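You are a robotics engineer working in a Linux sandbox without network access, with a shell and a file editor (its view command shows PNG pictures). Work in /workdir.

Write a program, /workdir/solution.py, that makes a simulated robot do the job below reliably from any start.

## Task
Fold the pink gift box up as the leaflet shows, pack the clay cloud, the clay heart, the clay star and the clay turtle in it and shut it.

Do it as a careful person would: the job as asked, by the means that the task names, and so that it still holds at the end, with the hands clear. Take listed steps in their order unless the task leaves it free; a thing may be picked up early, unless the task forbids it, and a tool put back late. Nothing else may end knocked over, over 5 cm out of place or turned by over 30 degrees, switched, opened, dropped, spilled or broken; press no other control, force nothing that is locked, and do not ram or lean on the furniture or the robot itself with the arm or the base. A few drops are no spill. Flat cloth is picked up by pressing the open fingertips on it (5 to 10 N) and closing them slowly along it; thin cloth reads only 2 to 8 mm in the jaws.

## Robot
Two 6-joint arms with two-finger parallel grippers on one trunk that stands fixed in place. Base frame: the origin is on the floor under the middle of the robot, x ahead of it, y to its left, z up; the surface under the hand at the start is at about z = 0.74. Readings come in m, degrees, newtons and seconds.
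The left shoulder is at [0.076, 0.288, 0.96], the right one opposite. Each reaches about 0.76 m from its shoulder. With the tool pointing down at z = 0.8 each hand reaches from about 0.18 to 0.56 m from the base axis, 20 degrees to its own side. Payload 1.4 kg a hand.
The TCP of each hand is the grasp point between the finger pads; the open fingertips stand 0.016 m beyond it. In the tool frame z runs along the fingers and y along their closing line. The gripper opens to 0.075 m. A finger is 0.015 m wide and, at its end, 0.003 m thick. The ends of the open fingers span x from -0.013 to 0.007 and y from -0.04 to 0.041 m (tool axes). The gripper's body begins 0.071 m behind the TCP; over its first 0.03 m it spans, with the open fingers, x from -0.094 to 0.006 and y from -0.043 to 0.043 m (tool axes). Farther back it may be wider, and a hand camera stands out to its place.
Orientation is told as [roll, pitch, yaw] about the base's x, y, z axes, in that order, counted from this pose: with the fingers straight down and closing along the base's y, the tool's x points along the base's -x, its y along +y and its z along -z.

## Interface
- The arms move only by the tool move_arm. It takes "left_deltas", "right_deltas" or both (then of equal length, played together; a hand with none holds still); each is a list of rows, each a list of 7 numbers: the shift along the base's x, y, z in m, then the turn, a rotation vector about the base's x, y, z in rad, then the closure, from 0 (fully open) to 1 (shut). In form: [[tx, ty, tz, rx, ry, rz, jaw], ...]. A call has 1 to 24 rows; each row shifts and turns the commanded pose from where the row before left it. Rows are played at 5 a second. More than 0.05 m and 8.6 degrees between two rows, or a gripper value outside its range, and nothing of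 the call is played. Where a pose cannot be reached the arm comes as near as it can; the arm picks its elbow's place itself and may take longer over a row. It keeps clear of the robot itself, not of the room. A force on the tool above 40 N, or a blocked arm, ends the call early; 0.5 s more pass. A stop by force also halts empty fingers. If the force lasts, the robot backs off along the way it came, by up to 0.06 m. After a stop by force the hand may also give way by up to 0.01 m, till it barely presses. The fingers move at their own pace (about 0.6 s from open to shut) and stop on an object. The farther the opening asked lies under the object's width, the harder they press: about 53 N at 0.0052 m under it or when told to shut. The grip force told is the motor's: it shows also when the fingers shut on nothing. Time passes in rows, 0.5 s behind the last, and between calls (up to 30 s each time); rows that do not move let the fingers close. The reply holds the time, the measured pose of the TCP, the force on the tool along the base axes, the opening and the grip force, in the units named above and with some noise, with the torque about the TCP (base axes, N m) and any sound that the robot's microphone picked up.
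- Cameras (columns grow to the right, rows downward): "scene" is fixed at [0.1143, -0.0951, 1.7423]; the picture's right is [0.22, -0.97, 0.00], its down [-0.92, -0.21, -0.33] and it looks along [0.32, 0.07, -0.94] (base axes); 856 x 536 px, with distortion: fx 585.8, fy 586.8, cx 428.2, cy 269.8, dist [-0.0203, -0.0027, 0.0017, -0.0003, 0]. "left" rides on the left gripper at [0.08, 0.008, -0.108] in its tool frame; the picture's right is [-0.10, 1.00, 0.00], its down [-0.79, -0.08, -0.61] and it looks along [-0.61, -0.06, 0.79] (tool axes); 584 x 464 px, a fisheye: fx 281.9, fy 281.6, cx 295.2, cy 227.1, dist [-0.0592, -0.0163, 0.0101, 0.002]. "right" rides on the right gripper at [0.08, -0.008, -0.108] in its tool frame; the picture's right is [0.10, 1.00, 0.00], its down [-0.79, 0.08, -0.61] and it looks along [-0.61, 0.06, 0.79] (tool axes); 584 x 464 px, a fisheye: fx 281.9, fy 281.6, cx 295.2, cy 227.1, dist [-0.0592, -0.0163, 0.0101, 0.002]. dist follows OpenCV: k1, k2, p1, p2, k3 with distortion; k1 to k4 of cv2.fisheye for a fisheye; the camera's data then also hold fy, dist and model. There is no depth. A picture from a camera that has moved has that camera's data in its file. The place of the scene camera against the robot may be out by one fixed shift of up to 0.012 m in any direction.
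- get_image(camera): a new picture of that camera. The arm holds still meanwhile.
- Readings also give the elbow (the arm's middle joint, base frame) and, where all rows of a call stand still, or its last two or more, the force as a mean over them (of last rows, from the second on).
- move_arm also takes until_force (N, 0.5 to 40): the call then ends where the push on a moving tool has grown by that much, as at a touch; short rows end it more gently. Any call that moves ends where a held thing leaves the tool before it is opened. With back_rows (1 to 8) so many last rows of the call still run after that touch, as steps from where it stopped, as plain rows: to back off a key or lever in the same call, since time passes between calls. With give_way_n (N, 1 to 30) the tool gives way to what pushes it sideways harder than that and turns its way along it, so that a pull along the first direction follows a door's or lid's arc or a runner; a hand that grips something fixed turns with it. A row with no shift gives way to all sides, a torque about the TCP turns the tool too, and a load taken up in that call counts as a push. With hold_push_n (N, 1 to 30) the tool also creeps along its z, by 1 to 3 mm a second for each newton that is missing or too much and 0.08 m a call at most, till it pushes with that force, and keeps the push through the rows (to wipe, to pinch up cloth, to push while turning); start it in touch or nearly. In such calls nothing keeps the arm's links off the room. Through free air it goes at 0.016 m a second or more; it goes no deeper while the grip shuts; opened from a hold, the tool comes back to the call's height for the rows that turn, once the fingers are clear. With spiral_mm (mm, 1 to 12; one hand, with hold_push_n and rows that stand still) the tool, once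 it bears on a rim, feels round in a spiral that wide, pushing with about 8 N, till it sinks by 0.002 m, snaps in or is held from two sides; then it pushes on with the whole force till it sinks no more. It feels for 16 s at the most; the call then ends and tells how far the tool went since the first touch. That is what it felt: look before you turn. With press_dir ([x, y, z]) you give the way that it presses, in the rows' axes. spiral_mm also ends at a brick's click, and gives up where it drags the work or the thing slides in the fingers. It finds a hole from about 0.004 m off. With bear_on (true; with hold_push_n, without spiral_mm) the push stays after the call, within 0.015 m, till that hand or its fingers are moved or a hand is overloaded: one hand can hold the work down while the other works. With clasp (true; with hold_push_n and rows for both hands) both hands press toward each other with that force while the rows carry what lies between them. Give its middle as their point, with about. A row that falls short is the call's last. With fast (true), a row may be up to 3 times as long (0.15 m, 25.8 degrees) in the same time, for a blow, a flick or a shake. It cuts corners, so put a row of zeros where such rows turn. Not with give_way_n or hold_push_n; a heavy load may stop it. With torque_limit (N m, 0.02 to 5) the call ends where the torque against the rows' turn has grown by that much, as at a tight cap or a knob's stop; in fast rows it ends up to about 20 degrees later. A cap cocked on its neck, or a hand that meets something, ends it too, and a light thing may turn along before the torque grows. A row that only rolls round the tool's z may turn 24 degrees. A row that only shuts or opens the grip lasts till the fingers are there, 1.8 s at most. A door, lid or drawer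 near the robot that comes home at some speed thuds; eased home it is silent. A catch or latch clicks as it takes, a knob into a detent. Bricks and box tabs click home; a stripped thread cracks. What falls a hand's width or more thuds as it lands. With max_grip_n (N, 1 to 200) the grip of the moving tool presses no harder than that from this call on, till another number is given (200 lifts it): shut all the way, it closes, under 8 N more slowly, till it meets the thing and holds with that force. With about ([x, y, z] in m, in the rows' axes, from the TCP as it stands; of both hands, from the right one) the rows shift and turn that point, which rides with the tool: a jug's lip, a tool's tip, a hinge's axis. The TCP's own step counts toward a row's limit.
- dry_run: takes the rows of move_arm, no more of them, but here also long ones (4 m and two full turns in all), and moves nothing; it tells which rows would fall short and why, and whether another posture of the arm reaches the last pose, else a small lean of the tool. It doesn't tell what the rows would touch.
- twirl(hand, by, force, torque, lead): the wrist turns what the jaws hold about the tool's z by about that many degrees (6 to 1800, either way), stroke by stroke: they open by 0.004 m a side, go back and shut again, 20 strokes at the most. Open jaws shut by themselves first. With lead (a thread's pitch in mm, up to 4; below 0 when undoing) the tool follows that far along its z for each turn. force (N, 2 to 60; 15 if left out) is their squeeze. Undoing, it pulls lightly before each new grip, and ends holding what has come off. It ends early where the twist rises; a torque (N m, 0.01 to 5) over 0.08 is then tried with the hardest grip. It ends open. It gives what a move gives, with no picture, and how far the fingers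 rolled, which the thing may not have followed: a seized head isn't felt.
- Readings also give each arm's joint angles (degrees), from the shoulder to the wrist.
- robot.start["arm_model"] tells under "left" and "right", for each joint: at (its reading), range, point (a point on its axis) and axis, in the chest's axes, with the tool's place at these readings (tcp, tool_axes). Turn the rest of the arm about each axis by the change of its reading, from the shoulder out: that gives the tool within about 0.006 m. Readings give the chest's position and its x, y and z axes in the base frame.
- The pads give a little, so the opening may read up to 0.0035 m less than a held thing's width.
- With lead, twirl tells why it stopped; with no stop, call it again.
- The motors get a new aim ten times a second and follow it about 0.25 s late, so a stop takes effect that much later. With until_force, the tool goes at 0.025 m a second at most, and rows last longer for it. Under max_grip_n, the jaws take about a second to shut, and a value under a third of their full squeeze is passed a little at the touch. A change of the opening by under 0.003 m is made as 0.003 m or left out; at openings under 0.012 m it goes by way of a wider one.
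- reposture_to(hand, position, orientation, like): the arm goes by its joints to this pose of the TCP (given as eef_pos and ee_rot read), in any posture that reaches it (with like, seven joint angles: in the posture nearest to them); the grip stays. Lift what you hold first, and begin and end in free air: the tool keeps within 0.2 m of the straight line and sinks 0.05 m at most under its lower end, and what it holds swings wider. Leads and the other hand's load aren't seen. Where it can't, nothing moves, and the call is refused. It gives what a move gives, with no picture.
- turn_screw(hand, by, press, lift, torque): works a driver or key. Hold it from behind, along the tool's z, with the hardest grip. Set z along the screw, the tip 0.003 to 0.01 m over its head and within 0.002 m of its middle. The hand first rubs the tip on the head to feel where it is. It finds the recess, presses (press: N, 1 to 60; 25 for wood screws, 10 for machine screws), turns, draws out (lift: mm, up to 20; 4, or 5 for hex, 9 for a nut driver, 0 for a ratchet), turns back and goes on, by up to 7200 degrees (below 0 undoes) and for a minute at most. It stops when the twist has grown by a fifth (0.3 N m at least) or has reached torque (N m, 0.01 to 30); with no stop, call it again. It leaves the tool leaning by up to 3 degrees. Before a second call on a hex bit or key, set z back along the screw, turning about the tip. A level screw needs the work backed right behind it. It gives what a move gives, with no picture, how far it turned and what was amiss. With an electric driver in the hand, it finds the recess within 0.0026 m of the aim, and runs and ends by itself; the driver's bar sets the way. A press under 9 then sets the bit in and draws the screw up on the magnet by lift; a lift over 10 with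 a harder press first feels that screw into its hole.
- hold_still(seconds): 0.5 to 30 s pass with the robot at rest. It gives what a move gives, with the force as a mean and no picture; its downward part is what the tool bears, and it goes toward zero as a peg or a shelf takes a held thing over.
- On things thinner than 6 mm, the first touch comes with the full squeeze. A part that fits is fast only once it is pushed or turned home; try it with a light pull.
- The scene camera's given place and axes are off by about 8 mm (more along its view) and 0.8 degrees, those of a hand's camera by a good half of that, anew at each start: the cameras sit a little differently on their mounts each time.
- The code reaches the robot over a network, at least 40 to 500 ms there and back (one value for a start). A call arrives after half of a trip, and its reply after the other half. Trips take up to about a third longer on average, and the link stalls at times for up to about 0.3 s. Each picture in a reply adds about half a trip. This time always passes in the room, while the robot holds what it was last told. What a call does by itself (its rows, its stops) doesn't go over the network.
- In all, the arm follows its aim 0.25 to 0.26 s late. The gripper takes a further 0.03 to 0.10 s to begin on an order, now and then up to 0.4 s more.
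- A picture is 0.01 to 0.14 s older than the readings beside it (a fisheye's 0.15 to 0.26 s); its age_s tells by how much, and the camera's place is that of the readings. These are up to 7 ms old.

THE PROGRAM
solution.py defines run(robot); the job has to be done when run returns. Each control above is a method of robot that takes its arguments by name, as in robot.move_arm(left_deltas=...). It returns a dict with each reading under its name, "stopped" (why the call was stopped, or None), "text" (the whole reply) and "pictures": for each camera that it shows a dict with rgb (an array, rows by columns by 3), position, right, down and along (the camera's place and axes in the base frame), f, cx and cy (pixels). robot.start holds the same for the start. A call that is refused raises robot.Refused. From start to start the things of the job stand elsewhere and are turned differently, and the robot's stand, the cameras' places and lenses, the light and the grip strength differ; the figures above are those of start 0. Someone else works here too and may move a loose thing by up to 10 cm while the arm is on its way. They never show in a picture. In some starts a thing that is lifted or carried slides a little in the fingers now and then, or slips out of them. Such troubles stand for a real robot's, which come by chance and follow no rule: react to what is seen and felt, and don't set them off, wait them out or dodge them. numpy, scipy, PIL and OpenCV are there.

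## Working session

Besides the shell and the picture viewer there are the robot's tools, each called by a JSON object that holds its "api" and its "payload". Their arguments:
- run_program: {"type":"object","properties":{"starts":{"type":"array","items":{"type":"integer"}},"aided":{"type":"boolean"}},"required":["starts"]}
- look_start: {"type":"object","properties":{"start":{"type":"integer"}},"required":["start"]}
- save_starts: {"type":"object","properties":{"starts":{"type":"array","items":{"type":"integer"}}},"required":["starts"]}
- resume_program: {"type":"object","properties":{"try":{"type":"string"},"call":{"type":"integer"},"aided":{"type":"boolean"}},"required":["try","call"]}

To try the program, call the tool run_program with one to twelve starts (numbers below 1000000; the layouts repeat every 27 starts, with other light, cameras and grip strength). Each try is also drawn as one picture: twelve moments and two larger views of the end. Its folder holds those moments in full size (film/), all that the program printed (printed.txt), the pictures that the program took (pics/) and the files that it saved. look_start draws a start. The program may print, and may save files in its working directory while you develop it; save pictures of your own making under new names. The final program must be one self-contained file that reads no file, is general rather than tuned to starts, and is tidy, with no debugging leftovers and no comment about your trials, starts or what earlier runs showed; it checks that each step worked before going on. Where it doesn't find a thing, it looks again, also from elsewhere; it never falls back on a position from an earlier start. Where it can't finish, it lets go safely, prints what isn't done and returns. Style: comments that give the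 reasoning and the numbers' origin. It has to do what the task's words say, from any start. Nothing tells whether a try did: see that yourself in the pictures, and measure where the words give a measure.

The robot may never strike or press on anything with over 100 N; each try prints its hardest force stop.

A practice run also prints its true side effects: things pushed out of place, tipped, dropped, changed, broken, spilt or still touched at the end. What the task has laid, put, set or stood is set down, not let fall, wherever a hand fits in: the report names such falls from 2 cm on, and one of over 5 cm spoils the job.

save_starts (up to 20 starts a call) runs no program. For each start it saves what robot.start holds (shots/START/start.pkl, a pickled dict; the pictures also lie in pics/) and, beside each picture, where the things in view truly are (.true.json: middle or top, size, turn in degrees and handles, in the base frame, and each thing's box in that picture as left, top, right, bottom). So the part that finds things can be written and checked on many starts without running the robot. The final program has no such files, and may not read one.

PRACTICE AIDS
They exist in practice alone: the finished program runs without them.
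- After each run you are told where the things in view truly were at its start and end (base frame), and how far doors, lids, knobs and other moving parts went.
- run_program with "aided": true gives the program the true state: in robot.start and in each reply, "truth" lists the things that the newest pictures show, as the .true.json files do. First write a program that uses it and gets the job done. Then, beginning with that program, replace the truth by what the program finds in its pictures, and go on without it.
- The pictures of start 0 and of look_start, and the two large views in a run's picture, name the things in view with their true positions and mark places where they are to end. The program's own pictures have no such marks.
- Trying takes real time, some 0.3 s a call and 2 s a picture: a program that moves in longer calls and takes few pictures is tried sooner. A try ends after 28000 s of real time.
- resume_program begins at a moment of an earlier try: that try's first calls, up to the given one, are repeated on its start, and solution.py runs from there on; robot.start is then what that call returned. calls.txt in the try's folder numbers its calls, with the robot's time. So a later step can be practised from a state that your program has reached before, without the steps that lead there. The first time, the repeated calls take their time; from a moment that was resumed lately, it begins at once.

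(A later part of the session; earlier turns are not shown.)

```bash
cd /workdir; wc -l src/*.py; ls runs | tail -5; cat dev/build.sh
```

```text
   183 src/a_base.py
   149 src/b_card.py
   279 src/c_arm.py
   425 src/d_sight.py
   345 src/e_work.py
   395 src/f_steps.py
   286 src/g_job.py
  2062 total
038_start11
038_start14
038_start22
038_start26
038_start5
#!/bin/sh
# build.sh [python line with dev settings]   |   build.sh final
cd /workdir; cat src/[a-g]_*.py > solution.py
[ "$1" = final ] || { echo "$1" >> solution.py; cat dev/x_log.py >> solution.py; }
python3 -m py_compile solution.py
```

```bash
cd /workdir; cat src/e_work.py src/f_steps.py
```

```text
# ---------------------------------------------------------------------------
# Choosing how and where to do a piece of work, and bringing the card there
# ---------------------------------------------------------------------------
HOVER = 0.045  # a hand comes in from this far behind its grip
SIDES = ("left side", "right side")
AROUND = 0.045  # opening of jaws that go round a panel


def places_around(frame):
    """A grid of places (x, y, heading) where both hands reach the box's floor, and the index of this frame in it."""
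    axes = []
    for here, low, high in zip(frame[:2, 3], (0.29, -0.17), (0.55, 0.13)):
        axes.append(here + 0.02 * np.arange(min(0, np.ceil((low - here) / 0.02)), max(0, (high - here) // 0.02) + 1))
    axes.append(flat_place(frame)[2] + np.arange(-150, 151, 10))
    index = tuple(np.abs(axis - here).argmin() for axis, here in zip(axes, flat_place(frame)))
    return np.stack(np.meshgrid(*axes, indexing="ij"), -1), index


def flood(free, start):
    """How many steps lead from the start to each free node of a grid."""
    steps = np.full(free.shape, np.inf)
    steps[start] = 0
    while True:
        farther = np.where(free, np.minimum(steps, ndimage.minimum_filter(steps, 3, mode="nearest") + 1), steps)
        if (farther == steps).all():
            return steps
        steps = farther


def pinch(name, along, out, slant, flip):
    """A grip on a panel, in the axes of the flat blank, so far along its crease and out from it.

    The hand comes from the panel's free end, slanted toward the crease's y; flip tells on which side its camera is.
    """
    sin, cos = sincos(slant)
    x, z = flip * np.array([-sin, cos, 0]), -np.array([cos, sin, 0])
    return PANELS[name].axes @ pose(np.column_stack([x, np.cross(z, x), z]), [out, along, 0]) @ shift(-TIP)


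def upright(tip, yaw, lean=0.0, toward=None):
    """Fingers down at a point; they lean to the camera's side, or toward a given heading."""
    toward = yaw + 180 if toward is None else toward
    tilt = about(UP, toward) @ about(LEFT, lean) @ about(UP, yaw - toward)
    return pose(tilt @ TOOL_DOWN, tip) @ shift(-TIP)


def parking(arm):
    """Out of the card's and the other hand's way."""
    return upright([0.25, 0.32 * arm.side, 0.95], 10 * arm.side, 5)


class Way:
    """One way for one hand to take part in a piece of work: its poses, in the axes of the card's place."""

    def __init__(self, arm, tools, shapes, opening=0.003, touches=(), cost=0.0, **details):
        self.arm, self.shapes, self.touches, self.cost = arm, shapes, touches, cost
        self.tools = np.broadcast_to(tools, (len(shapes), 4, 4))
        self.openings = np.broadcast_to(opening, len(shapes))
        self.wall = None
        self.__dict__.update(details)


Plan = collections.namedtuple("Plan", "score way helper frame node slides")


class Worker(Sight):
    """Margins are shares of what is ample: 1 is all that one could wish, 0 is touch or the end of reach."""

    def __init__(self, robot):
        super().__init__(robot)
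        self.locked = False  # whether the inner wall's tabs have clicked into the floor
        self.chance = np.random.default_rng(0)
        self.fickle = 0.0  # how much chance there is in a choice; more after a failure

    def figure_balls(self, but=None):
        return np.array([(*figure.place, figure.radius) for name, figure in self.figures.items()
                         if name != but and name not in self.taken]).reshape(-1, 4)

    def margin(self, arm, tools):
        """Of reach, and of room toward stand, leaflet, wall and table."""
        margin = np.atleast_1d(arm.spare(tools) / 15)
        good = margin > 0
        places, radii = apply(np.reshape(tools, margin.shape + (4, 4))[good], BULK[:, :3]), BULK[:, 3]
        margin[good] = np.min([margin[good], (from_stand(places) - radii).min(-1) / 0.025,
                               (self.from_room(places) - radii).min(-1) / 0.04,
                               (places[..., 2] - radii - TABLE)[:, :-1].min(-1) / 0.015], 0)
        return np.minimum(margin, 1)

    def card_margin(self, shapes, frames):
        """How clear the card, in these shapes, is of leaflet, figures and stand in each of these places."""
        rims = np.vstack([shape.rims() for shape in shapes])
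        outline = rims[cv2.convexHull(rims[:, :2].astype("float32"), returnPoints=False)[:, 0]]
        outline = np.linspace(outline, np.roll(outline, 1, 0), 4, endpoint=False).reshape(-1, 3)
        points = apply(frames, outline)
        margin = np.minimum(self.from_room(points).min(-1), points[..., 0].min(-1) - 0.1) / 0.02
        if rims[:, 2].max() > 0.12:
            margin = np.minimum(margin, apply(frames, rims[rims[:, 2] > 0.12])[..., 0].min(-1) / 0.02 - STAND[0] / 0.02)
        for *place, radius in self.figure_balls():
            local = apply(inverse(frames), np.array(place))
            margin = np.minimum(margin, (cdist(local[:, :2], rims[:, :2]).min(1) - radius) / 0.02)
        return np.minimum(margin, 1)

    def own_margin(self, way):
        """Of the hand toward the card. Fingertips have to come near it, so they count as thinner."""
        margin = 1.0
        for tool, shape, opening in zip(way.tools, way.shapes, way.openings):
            hand = hand_balls(opening)
            hand[:, 3] -= np.interp(hand[:, 2], [-0.045, -0.015], [0, 0.009])
            margin = min(margin, shape.clearance(moved(hand, tool), way.touches) / 0.012)
        return margin

    def margins(self, way, frames):
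        margin = np.full(len(frames), self.own_margin(way))
        for tool in np.unique(way.tools, axis=0):
            good = margin > 0
            if good.any():
                margin[good] = np.minimum(margin[good], self.margin(way.arm, frames[good] @ tool))
        return margin

    def joint_margin(self, ways, shapes, frame):
        """Of whole arms toward each other, the card and the figures."""
        margin = 1
        for number, shape in enumerate(shapes):
            # A way with one pose keeps it; one with fewer poses than there are shapes has left by then.
            arms = [way.arm.balls(way.arm.solve(frame @ way.tools[number % len(way.tools)])[0],
                                  hand_balls(way.openings[number % len(way.tools)]))
                    for way in ways if not 1 < len(way.tools) <= number]
            for balls in arms:
                # Fingers are meant to come near the card; their roots may lie against it.
                stout = moved(balls[balls[:, 3] > 0.0095], inverse(frame))
                stout[:, 3] -= 0.009 * (stout[:, 3] < 0.013)
                margin = min(margin, shape.clearance(stout) / 0.012, apart(balls, self.figure_balls()) / 0.01)
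            if len(arms) == 2:
                margin = min(margin, (apart(*arms) - 0.01) / 0.04)
        return margin

    def robot_allows(self, ways, frame):
        """The robot keeps its arms farther apart than their shapes need; ask it."""
        count = min((len(way.tools) for way in ways if len(way.tools) > 1), default=1)
        rows = {}
        for way in ways:
            arm = way.arm
            tools = [arm.command] + [arm.chain.forward(arm.solve(frame @ way.tools[n % len(way.tools)])[0]
                                                       - arm.offsets)[0] for n in [0, *range(count)]]
            rows[arm.name + "_deltas"] = [[*map(float, gap(a, b)), 0.5] for a, b in zip(tools, tools[1:])]
        try:
            text = self.robot.dry_run(**rows)["text"]
        except self.robot.Refused:
            return True
        return "other arm" not in text or "(row 1:" in text

    def slides(self, grips):
        """For each of these grips that can be had now: in how many steps it slides the card to each place."""
        shape, (places, here) = self.shape(), places_around(self.card.frame)
        frames = place_at(*np.moveaxis(places, -1, 0))
        room = self.card_margin([shape], frames.reshape(-1, 4, 4)).reshape(places.shape[:3])
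        roomy = room >= min(0.3, room[here] - 0.1)
        found = []
        for way in grips:
            tools = [way.tools[0], backed(way.tools[0], HOVER)]
            taking = Way(way.arm, tools, [shape] * 2, 0.036, way.touches)
            if way.cost == 0 or min(self.margins(taking, frames[here][None])[0],
                                    self.joint_margin([taking], taking.shapes, frames[here])) > 0.2:
                reach = np.full(room.shape, -np.inf)
                reach[roomy] = self.margin(way.arm, frames[roomy] @ way.tools[0])
                found.append((way, flood(reach >= min(0.3, reach[here] - 0.1), here), reach))
        return found

    def choose(self, ways, helps=(), slides=()):
        """The best of these ways, the best help by the other hand, and the best place that the card can be slid to."""
        places, here = places_around(self.card.frame)
        steps = np.min([flood(np.zeros(places.shape[:3], bool), here)] + [slide[1] for slide in slides], 0)
        nodes = np.argwhere(steps < np.inf)
        frames = place_at(*places[tuple(nodes.T)].T)
        room = self.card_margin([s for way in ways[:1] + ways[-1:] for s in way.shapes], frames) if slides else np.ones(1)
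        nodes, frames, room = nodes[room > 0], frames[room > 0], room[room > 0]
        # Sliding the card far costs time and is a risk; so is a new grip.
        away = norm(nodes - here)
        toll = 0.018 * away + 0.04 * (away > 0) + self.fickle * self.chance.random(len(nodes))

        def rated(candidates):
            found = [(way, np.minimum(room, self.margins(way, frames))) for way in candidates]
            return [(way, margin, way.cost + self.fickle * self.chance.random())
                    for way, margin in found if margin.max(initial=0) > 0]

        options = []
        helpers = rated(helps) if helps else [(None, room, 0)]
        for (way, first, cost), (helper, second, more) in itertools.product(rated(ways), helpers):
            if helper is None or helper.arm is not way.arm:
                margin = np.minimum(first, second)
                best = np.argmax(np.where(margin > 0, margin - toll, -9))
                if margin[best] > 0:
                    options.append((margin[best], toll[best] + cost + more, way, helper, best))
        checked = []
        for margin, cost, way, helper, best in sorted(options, key=lambda option: option[1] - option[0])[:1200]:
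            if sum(plan.score >= margin - cost for plan in checked) >= 6:
                break
            margin = min(margin, self.joint_margin([way, helper] if helper else [way], way.shapes, frames[best]))
            if margin > 0:
                checked.append(Plan(margin - cost, way, helper, frames[best], tuple(nodes[best]), slides))
        for plan in sorted(checked, key=lambda plan: -plan.score)[:12]:
            if plan.helper is None or self.robot_allows([plan.way, plan.helper], plan.frame):
                return plan
        raise Trouble("no way to reach it")

    def shape(self):
        """The card as it is, in the axes of its place."""
        return Card(np.eye(4), self.card.angles)

    def wall_grips(self, walls, shapes=None, arms=None):
        """Ways to hold the card by a standing wall; the present one is the cheapest."""
        shapes = shapes or [self.shape()]
        grips = []
        for arm, wall, along, slant, flip in itertools.product(
                arms or self.arms, walls, (-0.025, 0.025), (-42, -28, -12, 12, 28, 42), (1, -1)):
            if flip * slant > -20:
                grips.append((arm, wall, pinch(wall, along, 0.026, slant, flip), 0.15))
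        if self.holder and self.holder.wall in walls and self.holder.arm in (arms or self.arms):
            grips.append((self.holder.arm, self.holder.wall, self.holder.grip, 0))
        return [Way(arm, [shape.frames[wall] @ grip for shape in shapes], shapes, 0.009 if wall == "front" else 0.003,
                    [wall] + ["rim", "inner", "left front ear", "right front ear"] * (wall == "front"),
                    cost, wall=wall, grip=grip) for arm, wall, grip, cost in grips]

    def any_slides(self):
        walls = ["front"] * self.locked + [name for name in SIDES if self.card.angles[name] > 45]
        return self.slides(self.wall_grips(walls))

    def travel(self, arm, tool, opening=None, load=()):
        """Through free air, by the joints, to a pose in the base frame; load is what the hand holds, as balls."""
        end, spare = arm.solve(tool)
        if spare < 0:
            raise Trouble(f"the {arm.name} hand cannot reach that far")
        if opening is not None:
            arm.wanted_opening = opening
        hand = np.vstack([hand_balls(arm.wanted_opening), *load])
        other, figures = self.other(arm).balls(), self.figure_balls()

        def clearance(joints):
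            balls = arm.balls(joints, hand)
            places, radii = balls[:, :3], balls[:, 3]
            stand = np.where(places[:, 2] - radii < 1.0, from_stand(places), 1)  # the upper arm rises from it
            fixed = np.min([places[:, 2] - TABLE, stand, self.from_room(places) - 0.005], 0) - radii
            return min(fixed.min(), apart(balls, figures),
                       apart(balls, other) - 0.03, self.card.clearance(balls) if self.card else 1)

        if clearance(end) < -0.025:
            raise Trouble(f"there is no room for the {arm.name} hand")
        path, arm.trim = [arm.goal + arm.offsets], np.zeros(6)
        for joints in route(arm, end, clearance)[1:]:
            count = 1 + int(np.abs((joints - path[-1]) / [0.08, 0.08, 0.09, 0.11, 0.11, 0.13]).max())
            path += list(np.linspace(path[-1], joints, count + 1)[1:])
        self.move({arm: [Aim(tool) for tool in arm.chain.forward(np.array(path[1:]))[0]]}, step=0.045, rest=1)

    def park(self, *arms):
        for arm in arms:
            if norm(gap(arm.aim.tool, parking(arm))[:3]) > 0.03:
                self.travel(arm, parking(arm))

    def on_card(self, aim):
        return (aim if isinstance(aim, Aim) else Aim(aim)).within(self.card.frame)

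    def hover(self, arm, tool, opening):
        """Goes to a pose in the card's axes and looks; follows the card if it proves to be elsewhere."""
        for _ in range(3):
            self.travel(arm, self.card.frame @ tool, opening)
            self.look(arm)
            if norm(gap(arm.tool, self.card.frame @ tool)[:3]) < 0.02:
                return
        raise Trouble("the card is not where it was seen")

    def clamp(self, arm, aim=None):
        """Shuts the jaws on card. Empty they read 0, on one ply 2.3 mm."""
        arm.wanted_opening = 0
        self.move({arm: aim or arm.aim}, step=0.004, rest=4, max_grip_n=50)
        self.check_grip(arm)

    @staticmethod
    def check_grip(arm):
        if not 0.001 < arm.opening < 0.013:
            raise Trouble(f"the {arm.name} hand has no hold of the card")

    def open_and_leave(self, arm):
        self.move({arm: Aim(arm.aim.tool, opening=arm.wanted_opening)})
< truncated lines 286-482 >
...44)]}, step=0.006)
        self.move({arm: [self.on_card(stance.under(out, angle)) for angle, out in (
            (15, 0.039), (25, 0.036), (35, 0.03), (45, 0.024), (55, 0.022)) if angle > self.card.angles[name]]
                   or arm.aim}, step=0.008)
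        self.believe(self.card.bent({name: kept(55)}))
        self.clamp(arm, self.on_card(stance.aim(0.022 * ray(55), 55)))
        self.lift_off(helper.arm)
        self.fold_side(arm, name, 55)

    def fold_side(self, arm, name, now):
        """Folds a pinched side far over, so that it rests upright; the table bears the floor."""
        self.believe(self.card.bent({name: now}))
        grip = inverse(self.card.frames[name]) @ arm.aim.tool
        self.holder = Way(arm, np.eye(4), [self.shape()], wall=name, grip=grip)
        self.park(self.other(arm))
        # The side lags some 5 degrees behind the hand. It must not rest beyond upright, or the inner wall hits it.
        top, rest = 145, kept(140)
        shapes = [self.shape().bent({name: angle}) for angle in (now, rest, 115, top)]
        way = Way(arm, [shape.frames[name] @ grip for shape in shapes], shapes, touches=NAMES, wall=name, grip=grip)
        self.bring(self.choose([way], slides=self.slides([way])))

        def aims(first, last, down):
            return [Aim(self.card.bent({name: angle}).frames[name] @ grip, -down * UP)
                    for angle in np.linspace(first, last, 9)[1:]]

        self.move({arm: aims(now, top, 3)})
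        self.wait(DWELL)
        self.move({arm: aims(top, rest, 1) + aims(rest, rest, 0)[:1]}, step=0.016)
        self.check_grip(arm)
        self.believe(self.card.bent({name: rest}), 0.008)

    def pinch_ways(self, name, grips, paths, costs=None, twisted=False):
        """Each grip on a panel with each path of shapes. If twisted, the hand comes turned as for the second shape."""
        ways = []
        for shapes, cost in zip(paths, costs or [0] * len(paths)):
            frames = np.array([shape.frames[name] for shape in shapes])
            result = {fold: angle for fold, angle in shapes[-1].angles.items() if angle != self.card.angles[fold]}
            for grip in grips:
                tools = frames @ grip
                if twisted:
                    tools[0] = shift(apply(tools[0], TIP) - apply(tools[1], TIP)) @ tools[1]
                tools = [backed(tools[0], HOVER), *tools, backed(tools[-1], HOVER)]
                openings = [AROUND] * 2 + [0.003] * (len(shapes) - 1) + [0.03]
                ways += [Way(arm, tools, [shapes[0], *shapes, shapes[-1]], openings, [name], cost, name=name, grip=grip,
                             twisted=twisted, tilted=shapes[0].frame[2, 2] < 0.999, result=result) for arm in self.arms]
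        return ways

    def follow(self, way, shapes, **options):
        """Leads the pinched panel through these shapes; the holding hand keeps the floor on the table."""
        fine = [a.toward(b, share) for a, b in zip(shapes, shapes[1:]) for share in (0.25, 0.5, 0.75, 1)]
        self.move({way.arm: [self.on_card(shape.frames[way.name] @ way.grip) for shape in fine],
                   self.holder.arm: [self.holding(shape) for shape in fine]}, **options)
        self.check_grip(way.arm)

    def note_hold(self):
        """A look may have shifted the card as believed; the holding hand is not to drag it after."""
        self.holder.actual = inverse(self.card.frames[self.holder.wall]) @ self.holder.arm.aim.tool

    def holding(self, shape):
        down = 3 * (shape.frame[2, 2] > 0.999)
        return self.on_card(Aim(shape.frames[self.holder.wall] @ self.holder.actual, -down * UP))

    def pinch_first(self, way):
        """Takes a panel between the fingers; gives the shapes that it is to go through from there."""
        arm, shape = way.arm, self.shape()
        self.move({self.holder.arm: self.holder.arm.aim.pushing(-3 * UP)})
        self.hover(arm, way.tools[0], OPEN if way.tilted else AROUND)
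        self.note_hold()
        # A panel that lies on the table is got at by tilting the card with the holding hand.
        if way.tilted:
            self.move({self.holder.arm: [self.holding(shape.toward(way.shapes[0], share)) for share in (0.25, 0.5, 0.75, 1)]})
        self.move({arm: [self.on_card(tool) for tool in way.tools[:2]]})
        self.settle(arm, 0.003)
        self.clamp(arm, self.on_card(way.tools[1 + way.twisted]))
        return way.shapes[1 + way.twisted:-1]

    def plan_crease(self, ways, walls, slides=None):
        return self.choose(ways, self.wall_grips(walls, ways[0].shapes if ways[0].tilted else None),
                           slides or self.any_slides())

    def crease(self, plan):
        """Pinches a panel, leads it through its path, dwells at the last but one shape and lets it go at the last."""
        way = plan.way
        self.bring(plan)
        shapes = self.pinch_first(way)
        self.follow(way, shapes[:-1], step=0.016)
        self.wait(DWELL)
        self.follow(way, shapes[-2:], step=0.022)
        self.open_and_leave(way.arm)
        self.believe(self.card.bent(way.result), 0.005)
        self.look(way.arm)

    def second_side(self, name):
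        """The hand on the first side tilts the blank, so that the other can pinch the second side in the air."""
        first = SIDES[name == SIDES[0]]
        shape, edge = self.shape(), PANELS[first]
        # The soft first crease lets the blank droop by some 7 degrees.
        tilted = Card(hinge(edge.crease * [1, 1, 0], edge.axis, -24), shape.angles | {first: shape.angles[first] - 7})
        shapes = [tilted, tilted.toward(shape.bent({name: 55}), 0.5), shape.bent({name: 55})]
        grips = [pinch(name, 0, 0.026, slant, np.sign(slant)) for slant in (-38, -28, -18, 18, 28, 38)]
        plan = self.plan_crease(self.pinch_ways(name, grips, [shapes]), [first])
        way = plan.way
        self.bring(plan)
        self.follow(way, self.pinch_first(way))
        self.move({way.arm: way.arm.aim.pushing(-3 * UP)})
        self.let_go()
        self.fold_side(way.arm, name, 55)

    def side(self, name):
        if self.card.angles[name] > 35:
            grips = [way for way in self.wall_grips([name]) if abs(way.grip[2, 3]) < 1]
            way = max(grips, key=lambda way: self.margins(way, self.card.frame[None])[0])
            self.take(way)
            self.fold_side(way.arm, name, self.card.angles[name])
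        else:
            self.second_side(name)

    def ears(self, names):
        """Step 3: folds whichever of these ears is the easiest to get at."""
        shape, slides, plans = self.shape(), self.any_slides(), []
        for name in names:
            # The back wall jams on ears that stand out; the front is rolled over them with more force.
            now, top = shape.angles[name], 152 if "back" in name else 142
            outer = np.sign(PANELS[name].axis[1] * -PANELS[name].crease[1])  # which way the ear's top edge lies
            grips = [pinch(name, 0, 0.04, outer * slant, outer * flip)
                     for slant, flip in ((90, 1), (102, 1), (114, 1), (78, 1), (66, 1), (62, -1), (50, -1))]
            twists = (0, 15, 28)
            paths = [[shape.bent({name: angle}) for angle in (now, now + twist, 90, top, kept(top))] for twist in twists]
            ways = self.pinch_ways(name, grips, paths, [twist / 200 for twist in twists], twisted=True)
            with contextlib.suppress(Trouble):
                plans.append(self.plan_crease(ways, [side for side in SIDES if side != PANELS[name].parent], slides))
        if not plans:
            raise Trouble("no way to reach an ear")
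        self.crease(max(plans, key=lambda plan: plan.score))

    def raise_front(self):
        """Step 4. The hand on a side lifts the blank's front end, so that the other can pinch the front by a corner."""
        shape = self.shape()
        shapes = [shape.bent({"front": angle}).at(hinge(np.array([0.33, 0, 0]), LEFT, pitch))
                  for angle, pitch in ((shape.angles["front"], 9), (30, 5), (55, 0), (78, 0), (kept(72), 0))]
        grips = [pinch("front", 0.054 * s, 0.032, slant * s, flip)
                 for s in (1, -1) for slant in (30, 38, 46, 54) for flip in (1, -1)]
        ways = self.pinch_ways("front", grips, [shapes])
        for way in ways:
            way.touches = ["front", "rim", "inner"]
        self.crease(self.plan_crease(ways, SIDES))

    def front(self):
        """Step 5: rim and inner wall roll over the ears, and the tabs click."""
        shape, ways = self.shape(), []
        up = shape.bent({"front": 85})
        over = shape.bent({"front": 88, "rim": 90, "inner": 90})
        for arm, facing, lean, along in itertools.product(self.arms, (1, -1), (0, 14, 26), (-0.02, 0, 0.02)):
            stance = Stance("front", facing, lean, along)
            aims = [heave(stance, 30).within(shift(-0.04 * AHEAD)),
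                    curl(stance, 30), curl(stance, 90), curl(stance, 180), stance.aim(0.07 * UP, 90, opening=0)]
            ways.append(Way(arm, [aim.tool for aim in aims], [shape, up, up, over, over],
                            [aim.opening for aim in aims], NAMES, abs(along) + lean / 400, stance=stance))
        plan = self.choose(ways, self.presses([(0.02, -0.025), (0.02, 0.025)], [shape]), self.any_slides())
        way, helper, arm, stance = plan.way, plan.helper, plan.way.arm, plan.way.stance
        self.bring(plan)
        self.let_go()
        self.park(arm)
        self.press(helper, 20)
        self.hover(arm, way.tools[0], way.openings[0])
        force, self.heard = np.zeros(3), ""
        self.believe(self.card.bent({"front": kept(85)}))
        for aim in [heave(stance, angle) for angle in (32, 50, 65, 77, 87)] + [
                curl(stance, turned) for turned in range(30, 181, 15)]:
            force = self.steer(arm, self.on_card(aim), force)
        # The tabs drag on the floor; pulling upward frees them while the jaws squeeze the wall together.
        arm.wanted_opening = 0
        self.move({arm: arm.aim.pushing(4 * UP)}, rest=5, max_grip_n=60)
        if not 0.005 < arm.opening < 0.018:
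            raise Trouble("the inner wall is not rolled in")
        self.believe(over.at(self.card.frame))
        self.open_and_leave(arm)
        self.look(arm)
        for _ in range(2):
            self.move({arm: self.on_card(stance.aim(np.array([-0.0035, 0, 0.066]), 90, opening=0))}, rest=2)
            self.settle(arm)
            self.move({arm: [self.on_card(stance.aim(np.array([-0.0035, 0, 0.053]), 90, 0, -push * UP))
                             for push in (0, 8, 14, 20)]}, step=0.005, rest=2)
            self.lift_off(arm)
            if "click" in self.heard:
                break
        else:
            raise Trouble("the tabs have not clicked")
        self.locked = True
        self.lift_off(helper.arm)
        self.believe(self.card.bent({name: 89 for name in FOLDS if name.endswith(("side", "front ear"))} | {"front": 90}))

    def back(self):
        """Step 6. The hand on the front wall tilts the tray, so that the other can pinch the lid's far end."""
        shape = self.shape()
        flat = shape.angles["back"] + shape.angles["lid"] < 15
        start = shape.at(hinge(np.array([-0.083, 0, 0]), -LEFT, 15)) if flat else shape
        shapes = [start, shape.bent({"back": 26}), shape.bent({"back": 60}), shape.bent({"back": 90}),
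                  shape.bent({"back": kept(88)})]
        grips = [pinch("flap", along, 0.012, slant, flip) for along in (-0.03, 0.03)
                 for slant in (-75, -55, -35, -15, 15, 35, 55, 75) for flip in (1, -1)]
        ways = self.pinch_ways("flap", grips, [shapes])
        for way in ways:
            way.touches = ["flap", "lid"]
        self.crease(self.plan_crease(ways, ["front"]))

    def lid_flap(self, name, top):
        """Step 7. The pinch also leads the springy lid, so that the wrist can reach the whole way."""
        shape, now, back = self.shape(), self.card.angles[name], self.card.angles["back"]
        if name == "flap":
            grips = [pinch(name, along, 0.024, slant, flip) for along in (-0.03, 0, 0.03)
                     for slant in (-45, -30, -15, 0, 15, 30, 45) for flip in (1, -1)]
        else:
            end = PANELS[name].axis[0]  # along the crease, which way the lid's end lies
            grips = [pinch(name, -end * along, 0.026, -end * slant, flip)
                     for along, slant in ((0.04, 85), (0.04, 70), (0.04, 55), (0.03, 35), (0, 0)) for flip in (1, -1)]
        paths, costs = [], []
        for first, last in itertools.product((-25, 0, 18), repeat=2):
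            steps = [(now, 0), (now + 8, 0), (now + 20, first), (85, (first + last) / 2), (top, last), (kept(top), 0)]
            paths.append([shape.bent({name: angle, "back": back + more}) for angle, more in steps])
            costs.append((abs(first) + abs(last)) / 400)
        self.crease(self.plan_crease(self.pinch_ways(name, grips, paths, costs, twisted=True), ["front"]))

    def shut(self):
        """Step 8. One hand holds the front wall till the lid is well past upright; the other does the rest alone."""
        shape = self.shape()
        first = shape.angles["back"] + shape.angles["lid"]
        swings = [first - 8, first, 70, 95, 115, 140, 165, 178]
        shapes = [lid_at(shape, max(swing, first)) for swing in swings]
        ways = []
        for arm, facing, lean, along in itertools.product(self.arms, (1, -1), (0, 12, 24, 36), (-0.02, 0.02)):
            stance = Stance("back", facing, lean, along)
            aims = [fork(stance, shape, swing) for swing in swings]
            ways.append(Way(arm, [aim.tool for aim in aims], shapes, [aim.opening for aim in aims], NAMES,
                            lean / 300, stance=stance))
        plan = self.choose(ways, self.wall_grips(["front"], shapes[:5]), self.any_slides())
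        arm, stance = plan.way.arm, plan.way.stance
        self.bring(plan)

        def lead(swings, pushes):
            return [self.on_card(fork(stance, shape, swing, push)) for swing, push in zip(swings, pushes)]

        self.move({self.holder.arm: self.holder.arm.aim.pushing(-3 * UP)})
        self.hover(arm, backed(plan.way.tools[0], 0.02), 0.07)
        swings = np.linspace(first - 8, 115, 12)
        self.move({arm: lead(swings, np.interp(swings, [105, 115], [0, 3]))})
        self.believe(lid_at(shape, 115).at(self.card.frame))
        holder = self.holder.arm
        self.let_go()
        self.park(holder)
        swings = np.linspace(120, 158, 6)
        self.move({arm: lead(swings, np.interp(swings, [120, 158], [3, 2]))}, step=0.008)
        self.move({arm: lead([162, 165, 168], [2.5] * 3)}, step=0.004)
        self.move({arm: lead([172, 176, 179], [1, 0, 0])}, step=0.005)
        self.move({arm: arm.aim.pushing(-14 * UP)}, rest=2)
        self.wait(DWELL)
        self.lift_off(arm)
        self.believe(lid_at(shape, 178).at(self.card.frame))
        self.look(arm)
```

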